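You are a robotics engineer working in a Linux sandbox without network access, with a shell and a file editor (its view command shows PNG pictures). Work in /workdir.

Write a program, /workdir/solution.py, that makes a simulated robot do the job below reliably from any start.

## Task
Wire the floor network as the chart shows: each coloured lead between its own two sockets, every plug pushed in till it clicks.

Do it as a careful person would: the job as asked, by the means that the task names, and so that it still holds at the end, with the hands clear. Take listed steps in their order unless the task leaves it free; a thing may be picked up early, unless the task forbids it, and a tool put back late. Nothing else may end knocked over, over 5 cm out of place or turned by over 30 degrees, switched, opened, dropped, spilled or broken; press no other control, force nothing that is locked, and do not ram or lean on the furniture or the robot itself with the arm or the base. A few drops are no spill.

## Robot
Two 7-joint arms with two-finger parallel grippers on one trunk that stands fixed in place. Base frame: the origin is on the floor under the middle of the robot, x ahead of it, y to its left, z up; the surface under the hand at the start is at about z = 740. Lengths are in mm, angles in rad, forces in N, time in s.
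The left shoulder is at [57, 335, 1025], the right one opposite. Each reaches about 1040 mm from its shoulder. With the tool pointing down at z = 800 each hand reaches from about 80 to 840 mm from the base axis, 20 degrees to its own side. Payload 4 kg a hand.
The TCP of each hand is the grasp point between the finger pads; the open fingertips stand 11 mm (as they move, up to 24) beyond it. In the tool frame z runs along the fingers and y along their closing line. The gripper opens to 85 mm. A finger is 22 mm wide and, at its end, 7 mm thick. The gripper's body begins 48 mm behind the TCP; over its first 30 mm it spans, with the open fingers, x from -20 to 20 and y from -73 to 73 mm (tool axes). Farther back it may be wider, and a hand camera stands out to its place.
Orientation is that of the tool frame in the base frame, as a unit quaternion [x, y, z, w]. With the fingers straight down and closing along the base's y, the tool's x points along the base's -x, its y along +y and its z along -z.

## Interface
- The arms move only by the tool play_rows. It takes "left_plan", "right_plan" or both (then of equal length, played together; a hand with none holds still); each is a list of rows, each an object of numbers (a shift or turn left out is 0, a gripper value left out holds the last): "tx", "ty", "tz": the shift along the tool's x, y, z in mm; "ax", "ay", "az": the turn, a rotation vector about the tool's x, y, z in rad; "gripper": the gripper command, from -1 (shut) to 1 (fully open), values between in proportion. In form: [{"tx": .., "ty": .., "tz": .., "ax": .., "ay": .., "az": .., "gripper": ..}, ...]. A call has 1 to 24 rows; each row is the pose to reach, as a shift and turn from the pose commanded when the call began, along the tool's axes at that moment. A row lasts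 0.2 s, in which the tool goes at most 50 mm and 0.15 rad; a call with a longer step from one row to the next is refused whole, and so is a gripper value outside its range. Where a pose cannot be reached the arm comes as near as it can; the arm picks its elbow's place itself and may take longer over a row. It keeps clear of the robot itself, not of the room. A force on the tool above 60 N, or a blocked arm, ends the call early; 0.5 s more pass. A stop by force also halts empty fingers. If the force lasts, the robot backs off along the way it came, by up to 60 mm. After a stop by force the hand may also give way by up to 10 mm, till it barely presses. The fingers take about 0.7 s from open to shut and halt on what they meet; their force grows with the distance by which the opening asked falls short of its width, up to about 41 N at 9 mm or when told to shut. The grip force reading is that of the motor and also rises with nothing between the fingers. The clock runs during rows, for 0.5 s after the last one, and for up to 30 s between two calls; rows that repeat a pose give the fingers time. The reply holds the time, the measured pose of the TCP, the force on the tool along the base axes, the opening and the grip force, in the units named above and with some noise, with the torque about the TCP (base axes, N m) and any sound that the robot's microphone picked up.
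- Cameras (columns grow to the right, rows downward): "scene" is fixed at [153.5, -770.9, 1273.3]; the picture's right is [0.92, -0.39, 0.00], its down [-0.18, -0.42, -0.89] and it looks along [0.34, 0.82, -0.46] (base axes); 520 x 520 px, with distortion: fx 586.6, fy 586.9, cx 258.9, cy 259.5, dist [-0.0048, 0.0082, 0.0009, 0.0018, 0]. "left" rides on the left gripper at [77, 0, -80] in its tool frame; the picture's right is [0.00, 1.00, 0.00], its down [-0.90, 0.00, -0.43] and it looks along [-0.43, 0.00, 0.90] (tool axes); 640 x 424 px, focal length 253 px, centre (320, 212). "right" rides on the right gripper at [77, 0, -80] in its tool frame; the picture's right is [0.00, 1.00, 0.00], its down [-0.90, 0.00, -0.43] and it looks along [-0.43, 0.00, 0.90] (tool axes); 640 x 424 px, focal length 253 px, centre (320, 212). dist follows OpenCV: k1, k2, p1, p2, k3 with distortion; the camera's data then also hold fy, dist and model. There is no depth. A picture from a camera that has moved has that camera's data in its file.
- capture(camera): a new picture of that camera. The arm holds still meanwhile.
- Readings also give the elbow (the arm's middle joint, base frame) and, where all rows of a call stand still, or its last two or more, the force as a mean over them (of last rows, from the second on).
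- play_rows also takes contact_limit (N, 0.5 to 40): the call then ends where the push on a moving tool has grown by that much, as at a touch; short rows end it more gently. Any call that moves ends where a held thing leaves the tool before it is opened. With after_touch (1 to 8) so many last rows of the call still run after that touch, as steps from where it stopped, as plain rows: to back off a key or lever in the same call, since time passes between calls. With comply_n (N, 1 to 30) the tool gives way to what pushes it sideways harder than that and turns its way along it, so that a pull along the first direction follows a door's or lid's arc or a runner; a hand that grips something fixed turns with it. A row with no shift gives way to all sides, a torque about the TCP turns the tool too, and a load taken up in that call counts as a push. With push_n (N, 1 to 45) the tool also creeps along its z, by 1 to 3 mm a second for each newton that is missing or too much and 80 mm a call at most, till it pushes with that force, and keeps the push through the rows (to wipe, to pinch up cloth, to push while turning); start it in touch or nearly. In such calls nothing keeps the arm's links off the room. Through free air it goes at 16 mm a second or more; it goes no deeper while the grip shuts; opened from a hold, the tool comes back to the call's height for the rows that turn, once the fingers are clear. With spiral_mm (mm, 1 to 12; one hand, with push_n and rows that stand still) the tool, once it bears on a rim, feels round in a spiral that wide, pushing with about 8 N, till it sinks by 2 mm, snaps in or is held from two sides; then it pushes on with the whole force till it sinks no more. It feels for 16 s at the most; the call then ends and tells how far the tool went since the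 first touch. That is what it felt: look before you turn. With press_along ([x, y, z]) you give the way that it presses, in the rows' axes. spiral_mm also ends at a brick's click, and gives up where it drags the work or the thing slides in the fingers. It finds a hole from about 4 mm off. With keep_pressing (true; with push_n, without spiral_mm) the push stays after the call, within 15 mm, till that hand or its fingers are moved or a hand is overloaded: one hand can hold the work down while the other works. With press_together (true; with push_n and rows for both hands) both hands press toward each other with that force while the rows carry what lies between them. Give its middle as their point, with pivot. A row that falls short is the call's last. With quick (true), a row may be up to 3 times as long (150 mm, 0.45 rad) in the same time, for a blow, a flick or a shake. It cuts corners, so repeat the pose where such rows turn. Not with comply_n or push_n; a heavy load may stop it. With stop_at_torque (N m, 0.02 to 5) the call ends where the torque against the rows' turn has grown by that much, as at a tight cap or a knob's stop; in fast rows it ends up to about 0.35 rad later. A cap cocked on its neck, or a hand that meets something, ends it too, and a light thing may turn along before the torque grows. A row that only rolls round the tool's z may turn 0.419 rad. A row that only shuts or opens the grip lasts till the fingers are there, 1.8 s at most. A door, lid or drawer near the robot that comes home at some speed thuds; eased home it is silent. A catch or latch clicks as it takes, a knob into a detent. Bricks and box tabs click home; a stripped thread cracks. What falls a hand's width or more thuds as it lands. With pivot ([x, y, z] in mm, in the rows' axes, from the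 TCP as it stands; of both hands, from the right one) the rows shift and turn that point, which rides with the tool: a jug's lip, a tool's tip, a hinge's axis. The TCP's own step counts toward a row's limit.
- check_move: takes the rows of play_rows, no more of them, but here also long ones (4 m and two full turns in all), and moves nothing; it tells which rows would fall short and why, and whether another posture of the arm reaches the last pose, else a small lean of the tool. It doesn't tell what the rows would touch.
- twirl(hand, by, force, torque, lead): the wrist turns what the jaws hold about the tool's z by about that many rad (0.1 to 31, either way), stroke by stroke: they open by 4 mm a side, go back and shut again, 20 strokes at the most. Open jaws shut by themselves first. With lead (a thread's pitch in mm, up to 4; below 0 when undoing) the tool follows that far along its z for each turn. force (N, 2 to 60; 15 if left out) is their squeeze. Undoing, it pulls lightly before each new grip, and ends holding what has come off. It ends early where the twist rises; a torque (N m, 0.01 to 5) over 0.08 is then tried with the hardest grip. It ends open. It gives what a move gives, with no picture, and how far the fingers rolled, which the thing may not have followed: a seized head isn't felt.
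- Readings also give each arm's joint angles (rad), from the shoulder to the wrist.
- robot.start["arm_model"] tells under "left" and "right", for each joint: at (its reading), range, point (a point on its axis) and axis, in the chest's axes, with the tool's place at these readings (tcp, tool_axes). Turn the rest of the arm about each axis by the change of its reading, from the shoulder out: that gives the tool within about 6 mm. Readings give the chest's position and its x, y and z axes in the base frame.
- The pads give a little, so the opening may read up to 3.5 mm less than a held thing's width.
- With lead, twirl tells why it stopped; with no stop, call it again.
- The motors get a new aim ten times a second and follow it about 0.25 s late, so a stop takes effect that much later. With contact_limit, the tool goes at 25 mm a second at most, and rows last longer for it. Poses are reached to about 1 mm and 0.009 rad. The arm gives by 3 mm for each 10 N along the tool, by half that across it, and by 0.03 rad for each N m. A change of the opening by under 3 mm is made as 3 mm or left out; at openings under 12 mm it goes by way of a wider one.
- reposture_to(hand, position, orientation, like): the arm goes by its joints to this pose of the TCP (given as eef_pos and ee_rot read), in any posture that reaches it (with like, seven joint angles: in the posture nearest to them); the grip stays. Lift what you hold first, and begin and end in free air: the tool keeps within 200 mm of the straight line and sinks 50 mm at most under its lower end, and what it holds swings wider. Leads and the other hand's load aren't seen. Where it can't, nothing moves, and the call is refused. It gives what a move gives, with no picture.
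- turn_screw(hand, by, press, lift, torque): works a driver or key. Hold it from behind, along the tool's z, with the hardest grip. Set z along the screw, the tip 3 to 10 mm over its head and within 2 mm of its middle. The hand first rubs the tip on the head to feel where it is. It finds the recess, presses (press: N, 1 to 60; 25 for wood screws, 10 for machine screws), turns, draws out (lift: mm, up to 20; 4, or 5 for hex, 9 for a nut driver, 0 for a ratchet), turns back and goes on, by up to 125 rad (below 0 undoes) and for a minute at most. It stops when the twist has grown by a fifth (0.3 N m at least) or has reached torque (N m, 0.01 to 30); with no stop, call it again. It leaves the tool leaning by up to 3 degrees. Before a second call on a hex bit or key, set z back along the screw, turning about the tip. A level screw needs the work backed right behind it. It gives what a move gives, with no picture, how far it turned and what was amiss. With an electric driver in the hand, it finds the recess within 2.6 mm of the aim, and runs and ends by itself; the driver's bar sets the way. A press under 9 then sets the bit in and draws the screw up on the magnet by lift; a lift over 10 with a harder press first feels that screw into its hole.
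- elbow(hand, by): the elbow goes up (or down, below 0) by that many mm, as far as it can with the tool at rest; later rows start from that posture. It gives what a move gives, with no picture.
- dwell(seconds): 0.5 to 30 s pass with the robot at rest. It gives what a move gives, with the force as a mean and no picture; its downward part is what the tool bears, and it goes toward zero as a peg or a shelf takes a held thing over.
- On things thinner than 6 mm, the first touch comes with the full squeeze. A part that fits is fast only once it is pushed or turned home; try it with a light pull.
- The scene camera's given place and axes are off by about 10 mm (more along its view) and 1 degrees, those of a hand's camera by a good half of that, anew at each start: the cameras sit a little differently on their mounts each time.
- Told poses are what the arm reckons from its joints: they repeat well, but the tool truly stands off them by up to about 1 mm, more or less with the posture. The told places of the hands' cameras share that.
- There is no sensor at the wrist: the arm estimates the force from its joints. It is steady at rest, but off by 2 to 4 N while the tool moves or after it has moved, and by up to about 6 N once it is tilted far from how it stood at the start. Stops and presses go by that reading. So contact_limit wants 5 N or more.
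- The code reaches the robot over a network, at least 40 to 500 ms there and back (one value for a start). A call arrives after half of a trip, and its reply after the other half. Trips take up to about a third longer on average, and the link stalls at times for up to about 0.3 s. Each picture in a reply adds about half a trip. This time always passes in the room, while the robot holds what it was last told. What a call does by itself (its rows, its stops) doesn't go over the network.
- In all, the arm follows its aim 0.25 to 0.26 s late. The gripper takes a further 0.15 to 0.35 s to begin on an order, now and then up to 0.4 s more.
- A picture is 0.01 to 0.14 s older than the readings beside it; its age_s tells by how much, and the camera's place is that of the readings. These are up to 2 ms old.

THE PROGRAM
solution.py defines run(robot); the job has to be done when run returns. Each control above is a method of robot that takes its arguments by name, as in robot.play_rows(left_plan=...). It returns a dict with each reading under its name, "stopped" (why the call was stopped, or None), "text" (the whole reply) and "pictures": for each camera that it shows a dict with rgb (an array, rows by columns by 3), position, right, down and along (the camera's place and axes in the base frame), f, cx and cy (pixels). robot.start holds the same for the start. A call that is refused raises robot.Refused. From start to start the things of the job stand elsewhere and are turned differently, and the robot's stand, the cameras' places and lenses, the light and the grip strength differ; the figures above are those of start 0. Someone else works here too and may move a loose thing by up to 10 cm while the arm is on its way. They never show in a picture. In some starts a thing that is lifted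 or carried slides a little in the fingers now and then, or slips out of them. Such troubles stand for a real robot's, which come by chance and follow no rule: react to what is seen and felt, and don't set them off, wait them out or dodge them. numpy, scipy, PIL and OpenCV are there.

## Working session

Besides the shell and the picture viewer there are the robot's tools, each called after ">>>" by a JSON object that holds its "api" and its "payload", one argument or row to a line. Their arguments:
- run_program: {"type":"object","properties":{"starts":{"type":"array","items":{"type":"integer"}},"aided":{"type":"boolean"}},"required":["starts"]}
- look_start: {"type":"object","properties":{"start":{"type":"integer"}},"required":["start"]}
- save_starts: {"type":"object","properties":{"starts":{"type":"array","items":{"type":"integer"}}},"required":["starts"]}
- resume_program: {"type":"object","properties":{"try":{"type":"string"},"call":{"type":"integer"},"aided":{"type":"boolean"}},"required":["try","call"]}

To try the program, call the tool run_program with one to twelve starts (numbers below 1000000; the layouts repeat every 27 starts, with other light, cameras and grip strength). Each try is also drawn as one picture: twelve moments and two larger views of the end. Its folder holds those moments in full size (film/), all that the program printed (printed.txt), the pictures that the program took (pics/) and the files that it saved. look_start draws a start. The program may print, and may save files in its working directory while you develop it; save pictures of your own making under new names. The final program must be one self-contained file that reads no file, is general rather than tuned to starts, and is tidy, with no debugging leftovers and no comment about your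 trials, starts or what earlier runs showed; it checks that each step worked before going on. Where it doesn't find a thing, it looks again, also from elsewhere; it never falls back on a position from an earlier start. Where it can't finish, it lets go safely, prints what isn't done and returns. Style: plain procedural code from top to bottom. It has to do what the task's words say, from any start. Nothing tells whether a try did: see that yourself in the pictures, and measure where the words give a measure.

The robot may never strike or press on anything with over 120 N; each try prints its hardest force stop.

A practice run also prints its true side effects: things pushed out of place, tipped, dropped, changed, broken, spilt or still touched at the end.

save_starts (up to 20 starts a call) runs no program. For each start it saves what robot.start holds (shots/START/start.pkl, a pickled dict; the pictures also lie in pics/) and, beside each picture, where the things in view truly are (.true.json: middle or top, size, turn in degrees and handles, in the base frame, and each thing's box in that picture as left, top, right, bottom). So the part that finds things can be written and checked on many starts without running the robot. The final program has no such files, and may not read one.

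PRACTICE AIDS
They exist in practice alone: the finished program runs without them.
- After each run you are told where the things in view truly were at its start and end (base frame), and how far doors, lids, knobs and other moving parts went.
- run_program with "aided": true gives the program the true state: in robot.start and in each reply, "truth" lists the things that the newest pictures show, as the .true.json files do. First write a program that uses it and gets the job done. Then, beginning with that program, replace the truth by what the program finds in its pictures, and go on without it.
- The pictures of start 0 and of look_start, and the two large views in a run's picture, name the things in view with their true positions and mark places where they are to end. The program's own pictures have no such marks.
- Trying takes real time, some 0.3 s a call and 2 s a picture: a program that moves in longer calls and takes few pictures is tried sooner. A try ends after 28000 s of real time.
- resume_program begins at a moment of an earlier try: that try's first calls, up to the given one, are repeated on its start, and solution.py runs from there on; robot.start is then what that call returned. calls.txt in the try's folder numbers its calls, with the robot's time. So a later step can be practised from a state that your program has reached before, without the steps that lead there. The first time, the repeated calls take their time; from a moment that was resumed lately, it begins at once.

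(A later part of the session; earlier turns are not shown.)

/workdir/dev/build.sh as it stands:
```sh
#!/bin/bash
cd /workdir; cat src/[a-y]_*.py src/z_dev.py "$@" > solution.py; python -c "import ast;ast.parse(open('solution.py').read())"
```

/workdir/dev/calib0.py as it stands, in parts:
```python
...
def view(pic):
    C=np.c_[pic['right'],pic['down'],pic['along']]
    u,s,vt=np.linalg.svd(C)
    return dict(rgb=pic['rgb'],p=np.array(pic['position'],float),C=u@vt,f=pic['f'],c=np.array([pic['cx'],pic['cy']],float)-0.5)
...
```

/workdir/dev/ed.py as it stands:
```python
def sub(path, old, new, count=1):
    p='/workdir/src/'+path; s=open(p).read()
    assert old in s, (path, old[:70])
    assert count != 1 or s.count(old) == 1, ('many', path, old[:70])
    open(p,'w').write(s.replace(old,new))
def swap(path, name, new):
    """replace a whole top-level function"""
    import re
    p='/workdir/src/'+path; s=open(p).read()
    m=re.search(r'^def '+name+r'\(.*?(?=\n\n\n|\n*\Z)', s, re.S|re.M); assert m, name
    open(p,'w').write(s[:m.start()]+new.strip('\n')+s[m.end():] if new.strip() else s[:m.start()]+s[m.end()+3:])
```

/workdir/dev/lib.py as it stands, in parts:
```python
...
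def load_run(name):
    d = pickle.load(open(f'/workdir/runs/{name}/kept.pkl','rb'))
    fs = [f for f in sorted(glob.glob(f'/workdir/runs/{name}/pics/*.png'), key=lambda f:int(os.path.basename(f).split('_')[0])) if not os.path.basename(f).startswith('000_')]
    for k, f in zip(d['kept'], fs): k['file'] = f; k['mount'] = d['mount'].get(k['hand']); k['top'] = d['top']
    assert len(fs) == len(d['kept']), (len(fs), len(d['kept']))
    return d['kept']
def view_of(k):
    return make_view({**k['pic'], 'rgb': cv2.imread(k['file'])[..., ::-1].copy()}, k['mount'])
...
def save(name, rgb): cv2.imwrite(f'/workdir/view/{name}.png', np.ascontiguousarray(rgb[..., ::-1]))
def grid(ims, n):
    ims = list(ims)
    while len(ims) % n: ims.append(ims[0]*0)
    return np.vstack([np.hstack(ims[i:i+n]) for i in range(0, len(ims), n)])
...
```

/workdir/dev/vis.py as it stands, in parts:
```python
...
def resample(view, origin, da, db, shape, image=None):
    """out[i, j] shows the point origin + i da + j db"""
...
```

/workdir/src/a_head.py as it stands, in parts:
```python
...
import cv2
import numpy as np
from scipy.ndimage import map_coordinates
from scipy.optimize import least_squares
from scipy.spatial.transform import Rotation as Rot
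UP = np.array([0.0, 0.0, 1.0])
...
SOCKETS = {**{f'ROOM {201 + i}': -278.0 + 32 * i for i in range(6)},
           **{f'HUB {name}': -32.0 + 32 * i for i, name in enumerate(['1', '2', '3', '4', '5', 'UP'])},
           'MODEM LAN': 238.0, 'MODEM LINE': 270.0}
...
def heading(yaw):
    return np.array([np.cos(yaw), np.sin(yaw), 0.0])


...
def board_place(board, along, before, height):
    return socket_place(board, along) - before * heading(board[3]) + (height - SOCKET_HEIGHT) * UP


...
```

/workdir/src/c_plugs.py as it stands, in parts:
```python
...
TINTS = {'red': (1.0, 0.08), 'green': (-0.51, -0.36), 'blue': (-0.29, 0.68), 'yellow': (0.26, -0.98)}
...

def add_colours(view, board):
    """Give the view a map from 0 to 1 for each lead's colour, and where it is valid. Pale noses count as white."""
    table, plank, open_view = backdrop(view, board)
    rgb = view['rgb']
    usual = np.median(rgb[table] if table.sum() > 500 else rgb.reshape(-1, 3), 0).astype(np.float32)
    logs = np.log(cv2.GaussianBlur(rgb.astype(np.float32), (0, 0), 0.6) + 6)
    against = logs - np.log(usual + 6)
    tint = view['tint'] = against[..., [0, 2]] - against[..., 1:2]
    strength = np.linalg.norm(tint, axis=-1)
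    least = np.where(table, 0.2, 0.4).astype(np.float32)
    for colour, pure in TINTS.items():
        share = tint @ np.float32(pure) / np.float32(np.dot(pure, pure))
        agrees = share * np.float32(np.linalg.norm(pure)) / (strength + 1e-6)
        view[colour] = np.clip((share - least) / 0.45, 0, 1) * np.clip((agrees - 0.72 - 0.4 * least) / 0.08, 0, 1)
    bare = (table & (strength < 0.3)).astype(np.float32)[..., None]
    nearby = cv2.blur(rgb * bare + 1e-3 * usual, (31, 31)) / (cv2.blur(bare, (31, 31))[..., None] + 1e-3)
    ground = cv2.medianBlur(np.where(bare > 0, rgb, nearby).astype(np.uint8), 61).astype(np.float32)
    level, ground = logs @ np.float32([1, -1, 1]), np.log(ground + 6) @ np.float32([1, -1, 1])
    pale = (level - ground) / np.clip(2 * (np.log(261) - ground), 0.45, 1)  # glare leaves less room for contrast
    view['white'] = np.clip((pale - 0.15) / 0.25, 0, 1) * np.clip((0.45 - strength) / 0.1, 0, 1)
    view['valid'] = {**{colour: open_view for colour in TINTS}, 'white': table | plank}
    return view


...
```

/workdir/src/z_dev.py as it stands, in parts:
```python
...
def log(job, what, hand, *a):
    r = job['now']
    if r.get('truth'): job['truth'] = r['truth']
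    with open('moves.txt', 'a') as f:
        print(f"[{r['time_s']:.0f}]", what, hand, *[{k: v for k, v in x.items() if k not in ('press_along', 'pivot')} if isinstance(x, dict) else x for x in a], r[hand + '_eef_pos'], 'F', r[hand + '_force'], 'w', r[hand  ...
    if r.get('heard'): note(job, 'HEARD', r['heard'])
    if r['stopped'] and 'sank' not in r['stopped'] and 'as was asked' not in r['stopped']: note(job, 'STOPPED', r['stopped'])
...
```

>>> {"api": "run_program", "payload": {
  "starts": [55,61,70],
  "aided": true
}}

```text
start 55: the program ran to its end; ended at 37 s after 27 calls; force stops 0; side effects: none; picture: runs/023_start55/film.png
truly, at the start (base frame, mm): red lead middle [484.0, 307.0, 743.0]; red plug middle [491.0, 574.0, 747.0], turned -1.0 degrees; red plug middle [479.0, 39.0, 747.0], turned 179.0 degrees; green lead middle [525.0, 84.0, 743.0]; green plug middle [492.0, 350.0, 747.0], turned 7.0 degrees; green plug middle [558.0, -181.0, 747.0], turned -173.0 degrees; yellow lead middle [601.0, 18.0, 743.0]; yellow plug middle [546.0, 280.0, 747.0], turned 12.0 degrees; yellow plug middle [656.0, -243.0, 747.0], turned -168.0 degrees; blue lead middle [682.0, 324.0, 743.0]; blue plug middle [661.0, 591.0, 747.0], turned 5.0 degrees; blue plug middle [703.0, 57.0, 747.0], turned -175.0 degrees; white lead middle [648.0, 178.0, 743.0]; white plug middle [624.0, 445.0, 747.0], turned 5.0 degrees; white plug middle [671.0, -88.0, 747.0], turned -175.0 degrees
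truly, at the end (base frame, mm): red lead middle [484.0, 307.0, 743.0]; red plug middle [491.0, 574.0, 747.0], turned -1.0 degrees; red plug middle [479.0, 39.0, 747.0], turned 179.0 degrees; green lead middle [525.0, 84.0, 743.0]; green plug middle [492.0, 350.0, 747.0], turned 7.0 degrees; green plug middle [558.0, -181.0, 747.0], turned -173.0 degrees; yellow lead middle [601.0, 18.0, 743.0]; yellow plug middle [546.0, 280.0, 747.0], turned 12.0 degrees; yellow plug middle [656.0, -243.0, 747.0], turned -168.0 degrees; blue lead middle [682.0, 324.0, 743.0]; blue plug middle [661.0, 591.0, 747.0], turned 5.0 degrees; blue plug middle [703.0, 57.0, 747.0], turned -175.0 degrees; white lead middle [648.0, 178.0, 743.0]; white plug middle [624.0, 445.0, 747.0], turned 5.0 degrees; white plug middle [671.0, -88.0, 747.0], turned -175.0 degrees
{'hand': 'left', 'swivel': np.float64(0.5000000000000001), 'flipped': False, 'cost': np.float64(3.3306690738754695e-17)} True

start 61: the program ran to its end; ended at 53 s after 28 calls; force stops 0; side effects: none; picture: runs/023_start61/film.png
truly, at the start (base frame, mm): red lead middle [373.0, 337.0, 743.0]; red plug middle [361.0, 604.0, 747.0], turned 2.0 degrees; red plug middle [386.0, 70.0, 747.0], turned -178.0 degrees; green lead middle [412.0, 227.0, 744.0]; green plug middle [324.0, 473.0, 747.0], turned 34.0 degrees; green plug middle [442.0, -37.0, 747.0], turned -175.0 degrees; yellow lead middle [555.0, -15.0, 743.0]; yellow plug middle [552.0, 251.0, 747.0], turned 9.0 degrees; yellow plug middle [562.0, -282.0, 747.0], turned -174.0 degrees; blue lead middle [519.0, 286.0, 744.0]; blue plug middle [513.0, 554.0, 747.0], turned 2.0 degrees; blue plug middle [506.0, 20.0, 747.0], turned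 169.0 degrees; white lead middle [541.0, 76.0, 744.0]; white plug middle [483.0, 336.0, 747.0], turned 12.0 degrees; white plug middle [597.0, -184.0, 747.0], turned -169.0 degrees; wiring chart middle [777.0, 443.0, 862.0], turned -70.0 degrees
truly, at the end (base frame, mm): red lead middle [373.0, 337.0, 743.0]; red plug middle [361.0, 604.0, 747.0], turned 2.0 degrees; red plug middle [386.0, 70.0, 747.0], turned -178.0 degrees; green lead middle [412.0, 227.0, 744.0]; green plug middle [324.0, 473.0, 747.0], turned 34.0 degrees; green plug middle [442.0, -37.0, 747.0], turned -175.0 degrees; yellow lead middle [555.0, -15.0, 743.0]; yellow plug middle [552.0, 251.0, 747.0], turned 9.0 degrees; yellow plug middle [562.0, -282.0, 747.0], turned -174.0 degrees; blue lead middle [519.0, 286.0, 744.0]; blue plug middle [513.0, 554.0, 747.0], turned 2.0 degrees; blue plug middle [506.0, 20.0, 747.0], turned 169.0 degrees; white lead middle [541.0, 76.0, 744.0]; white plug middle [483.0, 336.0, 747.0], turned 12.0 degrees; white plug middle [597.0, -184.0, 747.0], turned -169.0 degrees; wiring chart middle [777.0, 443.0, 862.0], turned -70.0 degrees
{'hand': 'left', 'swivel': np.float64(0.5000000000000001), 'flipped': False, 'cost': np.float64(3.3306690738754695e-17)} True

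start 70: the program ran to its end; ended at 55 s after 29 calls; force stops 0; side effects: none; picture: runs/023_start70/film.png
truly, at the start (base frame, mm): red lead middle [380.0, -47.0, 743.0]; red plug middle [409.0, 219.0, 747.0], turned -6.0 degrees; red plug middle [348.0, -313.0, 747.0], turned 173.0 degrees; green lead middle [341.0, -204.0, 743.0]; green plug middle [378.0, 61.0, 747.0], turned -8.0 degrees; green plug middle [304.0, -469.0, 747.0], turned 172.0 degrees; yellow lead middle [413.0, -265.0, 744.0]; yellow plug middle [440.0, 0.0, 747.0], turned -1.0 degrees; yellow plug middle [387.0, -531.0, 747.0], turned 173.0 degrees; blue lead middle [433.0, -63.0, 744.0]; blue plug middle [462.0, 203.0, 747.0], turned -5.0 degrees; blue plug middle [378.0, -322.0, 747.0], turned 156.0 degrees; white lead middle [489.0, -103.0, 743.0]; white plug middle [540.0, 159.0, 747.0], turned -11.0 degrees; white plug middle [438.0, -366.0, 747.0], turned 169.0 degrees; separator leaflet middle [728.0, -434.0, 873.0], turned 83.0 degrees
truly, at the end (base frame, mm): red lead middle [380.0, -47.0, 743.0]; red plug middle [409.0, 219.0, 747.0], turned -6.0 degrees; red plug middle [348.0, -313.0, 747.0], turned 173.0 degrees; green lead middle [341.0, -204.0, 743.0]; green plug middle [378.0, 61.0, 747.0], turned -8.0 degrees; green plug middle [304.0, -469.0, 747.0], turned 172.0 degrees; yellow lead middle [413.0, -265.0, 744.0]; yellow plug middle [440.0, 0.0, 747.0], turned -1.0 degrees; yellow plug middle [387.0, -531.0, 747.0], turned 173.0 degrees; blue lead middle [433.0, -63.0, 744.0]; blue plug middle [462.0, 203.0, 747.0], turned -5.0 degrees; blue plug middle [378.0, -322.0, 747.0], turned 156.0 degrees; white lead middle [489.0, -103.0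, 743.0]; white plug middle [540.0, 159.0, 747.0], turned -11.0 degrees; white plug middle [438.0, -366.0, 747.0], turned 169.0 degrees; separator leaflet middle [728.0, -434.0, 873.0], turned 83.0 degrees
{'hand': 'left', 'swivel': np.float64(0.5000000000000001), 'flipped': False, 'cost': np.float64(0.0026370675858010785)} True
```

```bash
cd /workdir && dev/build.sh; cat > /tmp/t.py <<'EOF'
exec(open('/workdir/dev/lib.py').read())
ims=[];fl=[]
for r in ('023_start55','023_start61','023_start70'):
    ks=[k for k in load_run(r) if k['tag'][0]=='chart']
    k=ks[1]; v=view_of(k); b=k['board']['left']; ims.append(v['rgb'])
    down=-(np.sin(.6)*heading(b[3])+np.cos(.6)*UP); right=heading(b[3]-np.pi/2)
    f,s=resample(v,board_place(b,-170,-212,123)-320*right-190*down,down,right,(424,640)); fl.append(f*s[...,None])
save('a',grid(ims+fl,3))
EOF
python /tmp/t.py; python -c "
import PIL; from PIL import ImageFont; print(PIL.__version__, ImageFont.load_default(30))"
```

```text
12.3.0 <PIL.ImageFont.FreeTypeFont object at 0x7f7c6bba5d30>
```

View /workdir/view/a.png

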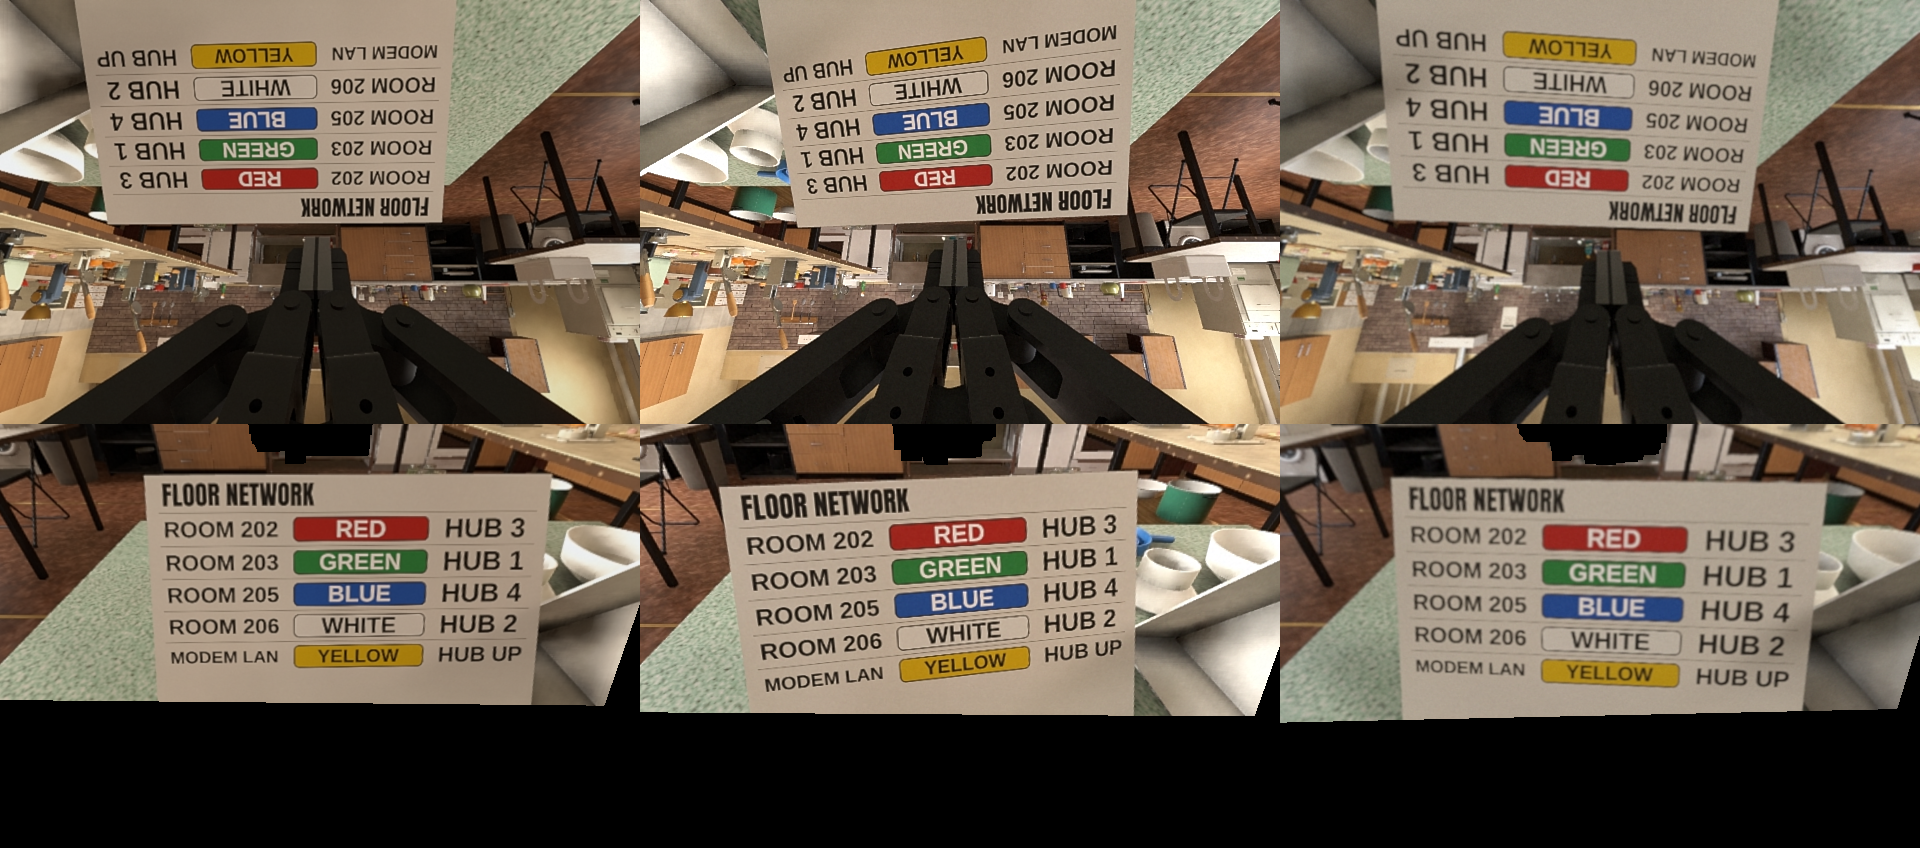

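```bash
cd /workdir && cat > src/ca_chart.py <<'EOF'


# ---------------------------------------------------------------- the chart

def label_ends(sheet, colour):
    """The left and right end of a lead's coloured label on the chart, in pixels; or None."""
    logs = np.log(cv2.GaussianBlur(sheet.astype(np.float32), (0, 0), 0.6) + 6)
    against = logs - np.median(logs[80:260, 220:420], (0, 1))
    shown = colour_map(against[..., [0, 2]] - against[..., 1:2], colour, 0.3) > 0.5
    for outline in cv2.findContours(shown.astype(np.uint8), cv2.RETR_EXTERNAL, cv2.CHAIN_APPROX_SIMPLE)[0]:
        box = cv2.minAreaRect(outline)
        width, length = sorted(box[1])
        if 100 < length < 170 and 15 < width < 36 and cv2.contourArea(cv2.convexHull(outline)) > 0.8 * width * length:
            return np.array(sorted(cv2.boxPoints(box).tolist())).reshape(2, 2, 2).mean(1)
    return None


def cut_out(ink):
    """The lettering alone, stretched to a fixed size with a blank rim, and where it began and ended."""
    x, y, width, height = cv2.boundingRect((ink > 0.5 * ink.max()).astype(np.uint8))
    line = cv2.resize(ink[y:y + max(height, 1), x:x + max(width, 1)], (200, 36), interpolation=cv2.INTER_AREA)
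    return cv2.GaussianBlur(np.pad(line, ((4, 4), (20, 20))), (0, 0), 1.2), x, x + width


def likeness(ink, name):
    """How well a line of lettering matches a name, letter by letter. The last letter tells most."""
    drawn = cv2.putText(np.zeros((100, 700), np.float32), name, (0, 82), cv2.FONT_HERSHEY_SIMPLEX, 3, 1, 10)
    edges = [cv2.getTextSize(name[:i], cv2.FONT_HERSHEY_SIMPLEX, 3, 1)[0][0] for i in range(len(name) + 1)]
    (drawn, first, last), line = cut_out(drawn), cut_out(ink)[0]
    edges = (20 + 200 * (np.array(edges) - first) / (last - first)).astype(int)
    scores = [cv2.matchTemplate(line[:, a - 8:b + 8], drawn[2:-2, a:b], cv2.TM_CCOEFF_NORMED).max()
              for letter, a, b in zip(name, edges, edges[1:]) if letter != ' ']
    return (2 * np.mean(scores) + scores[-1]) / 3


def read_row(sheet, warp, row):
    """The two sockets named on either side of a row's label, and how well the worse one matched."""
    names, scores = [], []
    for left in (-184, 70):
        cell = warp @ [[0.5, 0, left], [0, 0.5, 32 * row - 13], [0, 0, 1]]
        grey = cv2.warpPerspective(sheet, cell, (228, 52), flags=cv2.INTER_CUBIC | cv2.WARP_INVERSE_MAP).mean(-1)
        ink = np.maximum(np.percentile(grey, 70) - grey, 0).astype(np.float32)
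        score, name = max((likeness(ink, name), name) for name in SOCKETS)
        MARGINS.append((name, *[(round(float(s), 2), n) for s, n in sorted((likeness(ink, name), name) for name in SOCKETS)[-2:]], ink))  #DEV
        names.append(name)
        scores.append(score)
    return min(scores), sorted(names, key=SOCKETS.get)


def read_chart(view, board):
    """Each lead's two sockets, the left one first, from a view of the chart that leans behind the boxes; or None."""
    down, right = -0.48 * heading(board[3]) - 0.88 * UP, heading(board[3] - np.pi / 2)
    sheet = resample(view, board_place(board, -490, -305, 290), down, right, (340, 640))[0]
    ends = [label_ends(sheet, colour) for colour in TINTS]
    if any(end is None for end in ends):
        return None
    heights = np.mean(ends, 1)[:, 1]
    rows = np.round((heights - heights.min()) / max(np.median(np.diff(np.sort(heights))), 20)).astype(int)
    spare = set(range(rows.max() - 4, 5)) - set(rows)
    warp = cv2.findHomography(np.float32([(x, 32 * row) for row in rows for x in (-64, 64)]), np.vstack(ends))[0]
    if warp is None or not spare:
        return None
    lines = {colour: read_row(sheet, warp, row) for colour, row in zip(TINTS, rows)}
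    lines['white'] = max(read_row(sheet, warp, row) for row in spare)
    named = {name for score, names in lines.values() for name in names if score > 0.55}
    return {colour: names for colour, (_, names) in lines.items()} if len(named) == 2 * len(lines) else None
MARGINS = []  #DEV
EOF
mv src/ca_chart.py src/c_zchart.py
cat > /tmp/e.py <<'EOF'
exec(open('/workdir/dev/ed.py').read())
sub('c_plugs.py', '''    for colour, pure in TINTS.items():
        share = tint @ np.float32(pure) / np.float32(np.dot(pure, pure))
        agrees = share * np.float32(np.linalg.norm(pure)) / (strength + 1e-6)
        view[colour] = np.clip((share - least) / 0.45, 0, 1) * np.clip((agrees - 0.72 - 0.4 * least) / 0.08, 0, 1)
''', '''    for colour in TINTS:
        view[colour] = colour_map(tint, colour, least)
''')
sub('c_plugs.py', '''def add_colours(''', '''def colour_map(tint, colour, least):
    """From 0 to 1, how surely each tint is this colour, given the least share of its full strength that counts."""
    pure = np.float32(TINTS[colour])
    share = tint @ pure / (pure @ pure)
    agrees = share * np.linalg.norm(pure) / (np.linalg.norm(tint, axis=-1) + 1e-6)
    return np.clip((share - least) / 0.45, 0, 1) * np.clip((agrees - 0.72 - 0.4 * least) / 0.08, 0, 1)


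def add_colours(''')
EOF
python /tmp/e.py; cat > dev/t_chart.py <<'EOF'
exec(open('/workdir/dev/lib.py').read())
KNOWN={'yellow': ['HUB UP', 'MODEM LAN'], 'white': ['ROOM 206', 'HUB 2'], 'blue': ['ROOM 205', 'HUB 4'], 'green': ['ROOM 203', 'HUB 1'], 'red': ['ROOM 202', 'HUB 3']}
rng=np.random.default_rng(0); ims=[]; worst={}
for r in sys.argv[1:]:
    r=os.path.basename(r); out=[]
    for k in [k for k in load_run(r) if k['tag'][0]=='chart']:
      for deg in (0,1):
        v=view_of(k); MARGINS.clear()
        if deg: v['rgb']=np.clip(cv2.GaussianBlur(v['rgb'].astype(np.float32),(0,0),1.0)*rng.uniform(.5,1.3)*rng.uniform(.9,1.1,3)+rng.normal(0,5,v['rgb'].shape),0,255).astype(np.uint8)
        c=read_chart(v,k['board'][k['hand']]); out.append('ok' if c==KNOWN else c and 'WRONG')
        for m in MARGINS:
            key=(deg,m[0]); w=worst.setdefault(key,[9,9,'']); w[0]=min(w[0],m[2][0])
            if m[2][0]-m[1][0]<w[1]: w[1:]=round(m[2][0]-m[1][0],2),m[1][1]
        if len(MARGINS)==10 and (len(out)<3 or c!=KNOWN): ims.append(np.vstack([np.hstack([np.pad(m[3]/m[3].max()*255,1,constant_values=128) for m in MARGINS[i:i+2]]) for i in range(0,10,2)]))
    if set(out)!={'ok'}: print(r,out)
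for deg in (0,1): print(deg,{k[1]:v for k,v in worst.items() if k[0]==deg})
save('a',np.dstack([grid(ims[:6],2).astype(np.uint8)]*3))
EOF
python dev/t_chart.py runs/023*
```

```text
023_start55 [None, None, None, None, None, None]
023_start61 [None, None, None, None, None, None]
023_start70 [None, None, None, None, None, None]
0 {'ROOM 202': [0.84, 0.16, 'ROOM 203'], 'ROOM 201': [0.48, 0.0, 'HUB 1'], 'ROOM 203': [0.75, 0.01, 'ROOM 201'], 'ROOM 205': [0.82, 0.0, 'ROOM 206'], 'HUB 1': [0.51, 0.0, 'ROOM 201'], 'MODEM LAN': [0.89, 0.36, 'MODEM LINE'], 'ROOM 206': [0.83, 0.0, 'ROOM 205'], 'HUB 2': [0.86, 0.21, 'HUB 1']}
1 {'ROOM 202': [0.82, 0.16, 'ROOM 203'], 'ROOM 201': [0.54, 0.0, 'ROOM 203'], 'HUB 1': [0.59, 0.03, 'ROOM 201'], 'ROOM 205': [0.81, 0.02, 'ROOM 206'], 'MODEM LAN': [0.86, 0.33, 'MODEM LINE'], 'ROOM 206': [0.83, 0.1, 'ROOM 205']}
```

View /workdir/view/a.png

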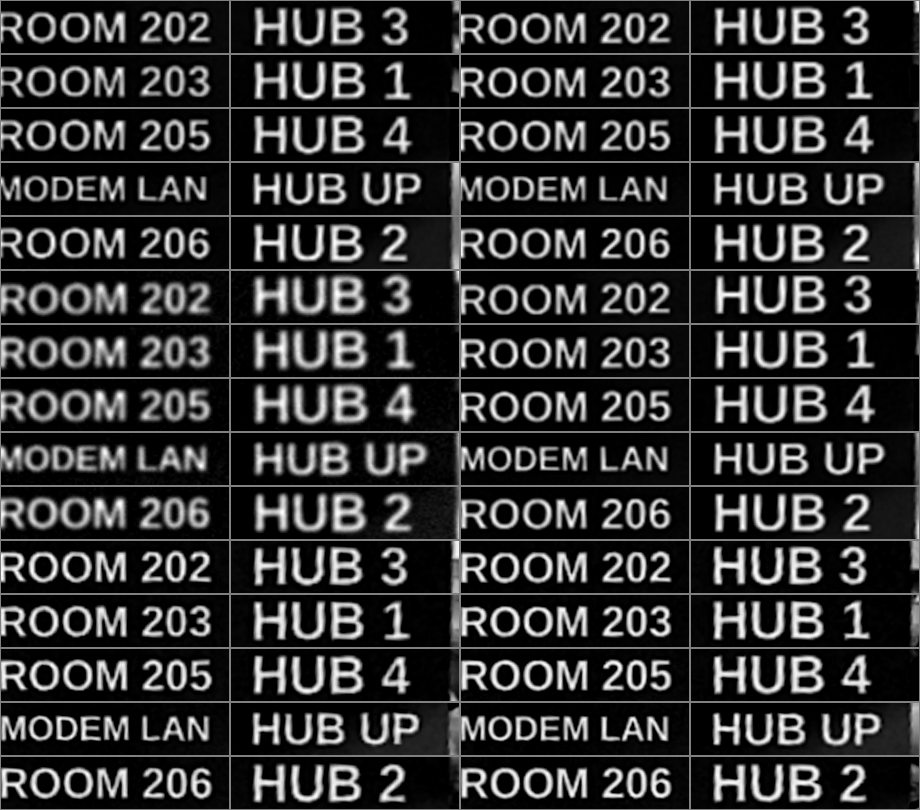

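```bash
cd /workdir && cat > /tmp/e.py <<'EOF'
exec(open('/workdir/dev/ed.py').read())
sub('c_zchart.py', '''    for left in (-184, 70):
        cell = warp @ [[0.5, 0, left], [0, 0.5, 32 * row - 13], [0, 0, 1]]
        grey = cv2.warpPerspective(sheet, cell, (228, 52), flags=cv2.INTER_CUBIC | cv2.WARP_INVERSE_MAP).mean(-1)
''', '''    for left, right in ((-192, -70), (70, 173)):
        cell = warp @ [[0.5, 0, left], [0, 0.5, 32 * row - 14], [0, 0, 1]]
        size = (2 * (right - left), 56)
        grey = cv2.warpPerspective(sheet, cell, size, flags=cv2.INTER_CUBIC | cv2.WARP_INVERSE_MAP).mean(-1)
''')
EOF
python /tmp/e.py;python dev/t_chart.py runs/023*; cat > /tmp/e.py <<'EOF'
exec(open('/workdir/dev/ed.py').read())
sub('c_zchart.py', '''    drawn = cv2.putText(np.zeros((100, 700), np.float32), name, (0, 82), cv2.FONT_HERSHEY_SIMPLEX, 3, 1, 10)
    edges = [cv2.getTextSize(name[:i], cv2.FONT_HERSHEY_SIMPLEX, 3, 1)[0][0] for i in range(len(name) + 1)]
    (drawn, first, last), line = cut_out(drawn), cut_out(ink)[0]
''', '''    font, canvas = ImageFont.load_default(90), Image.new('L', (700, 110))
    ImageDraw.Draw(canvas).text((0, 0), name, 255, font, stroke_width=2)
    edges = [font.getlength(name[:i]) for i in range(len(name) + 1)]
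    (drawn, first, last), line = cut_out(np.float32(canvas)), cut_out(ink)[0]
''')
sub('a_head.py', 'import numpy as np\n', 'import numpy as np\nfrom PIL import Image, ImageDraw, ImageFont\n')
EOF
cp src/c_zchart.py /tmp/chart_hershey.py; python /tmp/e.py;python dev/t_chart.py runs/023*
```

```text
023_start55 [None, None, None, None, None, None]
023_start61 [None, None, None, None, None, None]
023_start70 [None, None, None, None, None, None]
0 {'ROOM 202': [0.84, 0.16, 'ROOM 203'], 'HUB 3': [0.75, 0.0, 'HUB 1'], 'ROOM 203': [0.75, 0.01, 'ROOM 201'], 'HUB 1': [0.75, 0.0, 'HUB 3'], 'ROOM 205': [0.81, 0.01, 'ROOM 206'], 'MODEM LAN': [0.9, 0.38, 'MODEM LINE'], 'HUB UP': [0.94, 0.39, 'HUB 2'], 'ROOM 206': [0.82, 0.0, 'ROOM 205'], 'HUB 2': [0.86, 0.21, 'HUB 1']}
1 {'ROOM 202': [0.82, 0.16, 'ROOM 203'], 'HUB 1': [0.77, 0.01, 'HUB 3'], 'ROOM 201': [0.77, 0.01, 'ROOM 203'], 'ROOM 205': [0.8, 0.01, 'ROOM 206'], 'MODEM LAN': [0.86, 0.33, 'MODEM LINE'], 'HUB UP': [0.92, 0.44, 'HUB 4'], 'ROOM 206': [0.83, 0.1, 'ROOM 205'], 'HUB 2': [0.86, 0.2, 'HUB 3']}
023_start55 [None, None, None, None, None, None]
023_start61 [None, None, None, None, None, None]
023_start70 [None, None, None, None, None, None]
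0 {'ROOM 202': [0.91, 0.12, 'ROOM 203'], 'HUB 3': [0.9, 0.11, 'HUB 2'], 'ROOM 203': [0.91, 0.1, 'ROOM 202'], 'HUB 1': [0.84, 0.1, 'HUB 3'], 'ROOM 205': [0.88, 0.0, 'ROOM 206'], 'HUB 4': [0.9, 0.11, 'HUB 1'], 'MODEM LAN': [0.92, 0.3, 'MODEM LINE'], 'HUB UP': [0.95, 0.45, 'MODEM LAN'], 'HUB 2': [0.91, 0.15, 'HUB 3']}
1 {'ROOM 202': [0.88, 0.12, 'ROOM 203'], 'HUB 3': [0.89, 0.09, 'HUB 1'], 'ROOM 203': [0.87, 0.07, 'ROOM 201'], 'HUB 1': [0.86, 0.13, 'HUB 3'], 'ROOM 205': [0.86, 0.01, 'ROOM 206'], 'HUB 4': [0.91, 0.11, 'HUB 1'], 'MODEM LAN': [0.88, 0.29, 'MODEM LINE'], 'HUB UP': [0.93, 0.44, 'MODEM LAN'], 'HUB 2': [0.9, 0.14, 'HUB 3']}
```

```bash
cd /workdir && cp /tmp/chart_hershey.py src/c_zchart.py; sed -i '/^from PIL/d' src/a_head.py; cat > /tmp/t.py <<'EOF'
exec(open('/workdir/dev/lib.py').read())
acc={}
names=['ROOM 202','HUB 3','ROOM 203','HUB 1','ROOM 205','HUB 4','MODEM LAN','HUB UP','ROOM 206','HUB 2']
for r in ('023_start55','023_start61'):
    for k in [k for k in load_run(r) if k['tag'][0]=='chart']:
        MARGINS.clear(); read_chart(view_of(k),k['board']['left'])
        for n,m in zip(names,MARGINS): acc.setdefault(n,[]).append(cut_out(m[3])[0])
G=[]
for n,w in (('HUB 1',38),('HUB 2',38),('HUB 3',38),('HUB 4',40),('ROOM 205',23),('ROOM 206',22)):
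    g=np.mean(acc[n],0)[4:-4,220-w:220]; g=cv2.resize(g,(9,13),interpolation=cv2.INTER_AREA); G.append(g/g.max())
for i in range(13): print('  '.join(''.join('#' if v>.55 else '+' if v>.35 else '.' for v in g[i]) for g in G))
EOF
python /tmp/t.py
```

```text
...+##...  ...####+.  ...####+.  .....+#+.  ..+#####.  ...+###+.
..+###+..  ..######+  ..######+  ....+###.  ..######.  ..+#####.
..#+##+..  ..##..+##  .+##..+##  ....####.  ..##+....  ..##+.+#.
....+#+..  ..+....##  ..+....##  ...+####.  ..##.....  .+#+.....
....+#+..  ......+##  ......+#+  ...#+.##.  .+##+++..  .+#+.++..
....+#+..  ......##+  ....+###.  ..+#..##.  .+######.  .#######.
....+#+..  .....###.  ....####.  ..#+..##.  .+#######  .###++###
....+#+..  ....###..  .....+##+  .+#...##.  ..+...+##  .###..+##
....+#+..  ...###...  .......##  .##++###+  .......##  .##+...##
....+#+..  ..###....  ..#....##  .########  ......+##  .+##..+##
....###..  .+##+....  .+##..+##  ..++++##.  .+##..###  ..##+.###
..######+  .########  ..######+  ......##.  ..######+  ..######+
..######+  .+#######  ...####+.  ......++.  ..+####+.  ...+###+.
```

```bash
cd /workdir && cat > /tmp/e.py <<'EOF'
exec(open('/workdir/dev/ed.py').read())
sub('c_zchart.py', '''def label_ends(''', '''# OpenCV's font serves for letters, but its digits differ too much from printed ones.
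DIGITS = [row.split() for row in """
    ...##...  ..####..  ..####..  ....###.  .######.  ..####..
    .####...  .######.  .######.  ....###.  .######.  .######.
    ##.##...  ##....##  ##....##  ...####.  .##.....  .##...##
    ...##...  ......##  ......##  ..##.##.  .##.....  ##......
    ...##...  ......##  .....###  ..#..##.  ##......  ##......
    ...##...  .....###  ...####.  .##..##.  #######.  #######.
    ...##...  ....###.  ...####.  .#...##.  ###..###  ###..###
    ...##...  ...###..  .....###  ##...##.  ......##  ##....##
    ...##...  ..###...  ......##  ########  ......##  ##....##
    ...##...  .##.....  ##....##  ########  ##....##  ###...##
    ########  ########  ########  .....##.  ########  .######.
    ########  ########  ..####..  .....##.  ..####..  ..####..""".strip().splitlines()]


def label_ends(''')
swap('c_zchart.py', 'likeness', '''
def glyph(letter):
    if letter in '123456':
        dots = np.float32([[dot == '#' for dot in row[int(letter) - 1]] for row in DIGITS])
        return np.pad(cv2.resize(dots, (50, 74)), ((0, 0), (5, 5)))
    canvas = np.zeros((74, cv2.getTextSize(letter, cv2.FONT_HERSHEY_SIMPLEX, 3, 1)[0][0]), np.float32)
    return cv2.putText(canvas, letter, (0, 68), cv2.FONT_HERSHEY_SIMPLEX, 3, 1, 10)


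def likeness(ink, name):
    """How well a line of lettering matches a name, letter by letter. The last letter tells most."""
    glyphs = [glyph(letter) for letter in name]
    (drawn, first, last), line = cut_out(np.hstack(glyphs)), cut_out(ink)[0]
    edges = 20 + 200 * (np.cumsum([0] + [shape.shape[1] for shape in glyphs]) - first) // (last - first)
    scores = [cv2.matchTemplate(line[:, a - 8:b + 8], drawn[2:-2, a:b], cv2.TM_CCOEFF_NORMED).max()
              for letter, a, b in zip(name, edges, edges[1:]) if letter != ' ']
    return (np.mean(scores) + scores[-1]) / 2
''')
EOF
python /tmp/e.py;python dev/t_chart.py runs/023*
```

```text
023_start55 ['ok', None, 'ok', 'ok', 'ok', None]
023_start61 ['ok', None, 'ok', None, 'ok', None]
023_start70 [None, None, None, None, None, None]
0 {'ROOM 202': [0.83, 0.12, 'ROOM 203'], 'HUB 3': [0.88, 0.15, 'HUB 2'], 'ROOM 203': [0.85, 0.13, 'ROOM 201'], 'HUB 1': [0.91, 0.18, 'HUB 3'], 'ROOM 205': [0.85, 0.05, 'ROOM 206'], 'HUB 4': [0.93, 0.27, 'HUB 1'], 'MODEM LAN': [0.9, 0.43, 'ROOM 205'], 'HUB UP': [0.94, 0.45, 'HUB 2'], 'ROOM 206': [0.86, 0.05, 'ROOM 205'], 'HUB 2': [0.87, 0.15, 'HUB 3']}
1 {'ROOM 202': [0.82, 0.13, 'ROOM 203'], 'HUB 3': [0.88, 0.14, 'HUB 2'], 'ROOM 203': [0.84, 0.09, 'ROOM 201'], 'HUB 1': [0.89, 0.17, 'HUB 3'], 'ROOM 205': [0.81, 0.06, 'ROOM 206'], 'HUB 4': [0.91, 0.26, 'HUB 1'], 'MODEM LAN': [0.87, 0.39, 'ROOM 206'], 'HUB UP': [0.92, 0.5, 'MODEM LAN'], 'ROOM 206': [0.83, 0.05, 'ROOM 205'], 'HUB 2': [0.88, 0.15, 'HUB 3']}
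```

```bash
cd /workdir && cat > /tmp/t.py <<'EOF'
exec(open('/workdir/dev/lib.py').read())
ims=[]
for r,bl in (('023_start70',0.01),('023_start70',1.0),('023_start55',1.0)):
    k=[k for k in load_run(r) if k['tag'][0]=='chart'][0]; view=view_of(k); board=k['board']['left']
    view['rgb']=cv2.GaussianBlur(view['rgb'],(0,0),bl)
    down, right = -0.48 * heading(board[3]) - 0.88 * UP, heading(board[3] - np.pi / 2)
    sheet = resample(view, board_place(board, -490, -305, 290), down, right, (340, 640))[0]
    logs = np.log(cv2.GaussianBlur(sheet.astype(np.float32), (0, 0), 0.6) + 6)
    against = logs - np.median(logs[80:260, 220:420], (0, 1))
    m=sum((colour_map(against[..., [0, 2]] - against[..., 1:2], c, 0.3)>0.5)[...,None]*np.array(col) for c,col in zip(TINTS,((255,0,0),(0,255,0),(0,0,255),(255,255,0))))
    ims+=[sheet,m.astype(np.uint8)]; print([label_ends(sheet,c) is not None for c in TINTS])
save('a',grid(ims,2))
EOF
python /tmp/t.py
```

```text
[False, True, True, True]
[False, False, False, True]
[False, True, True, True]
```

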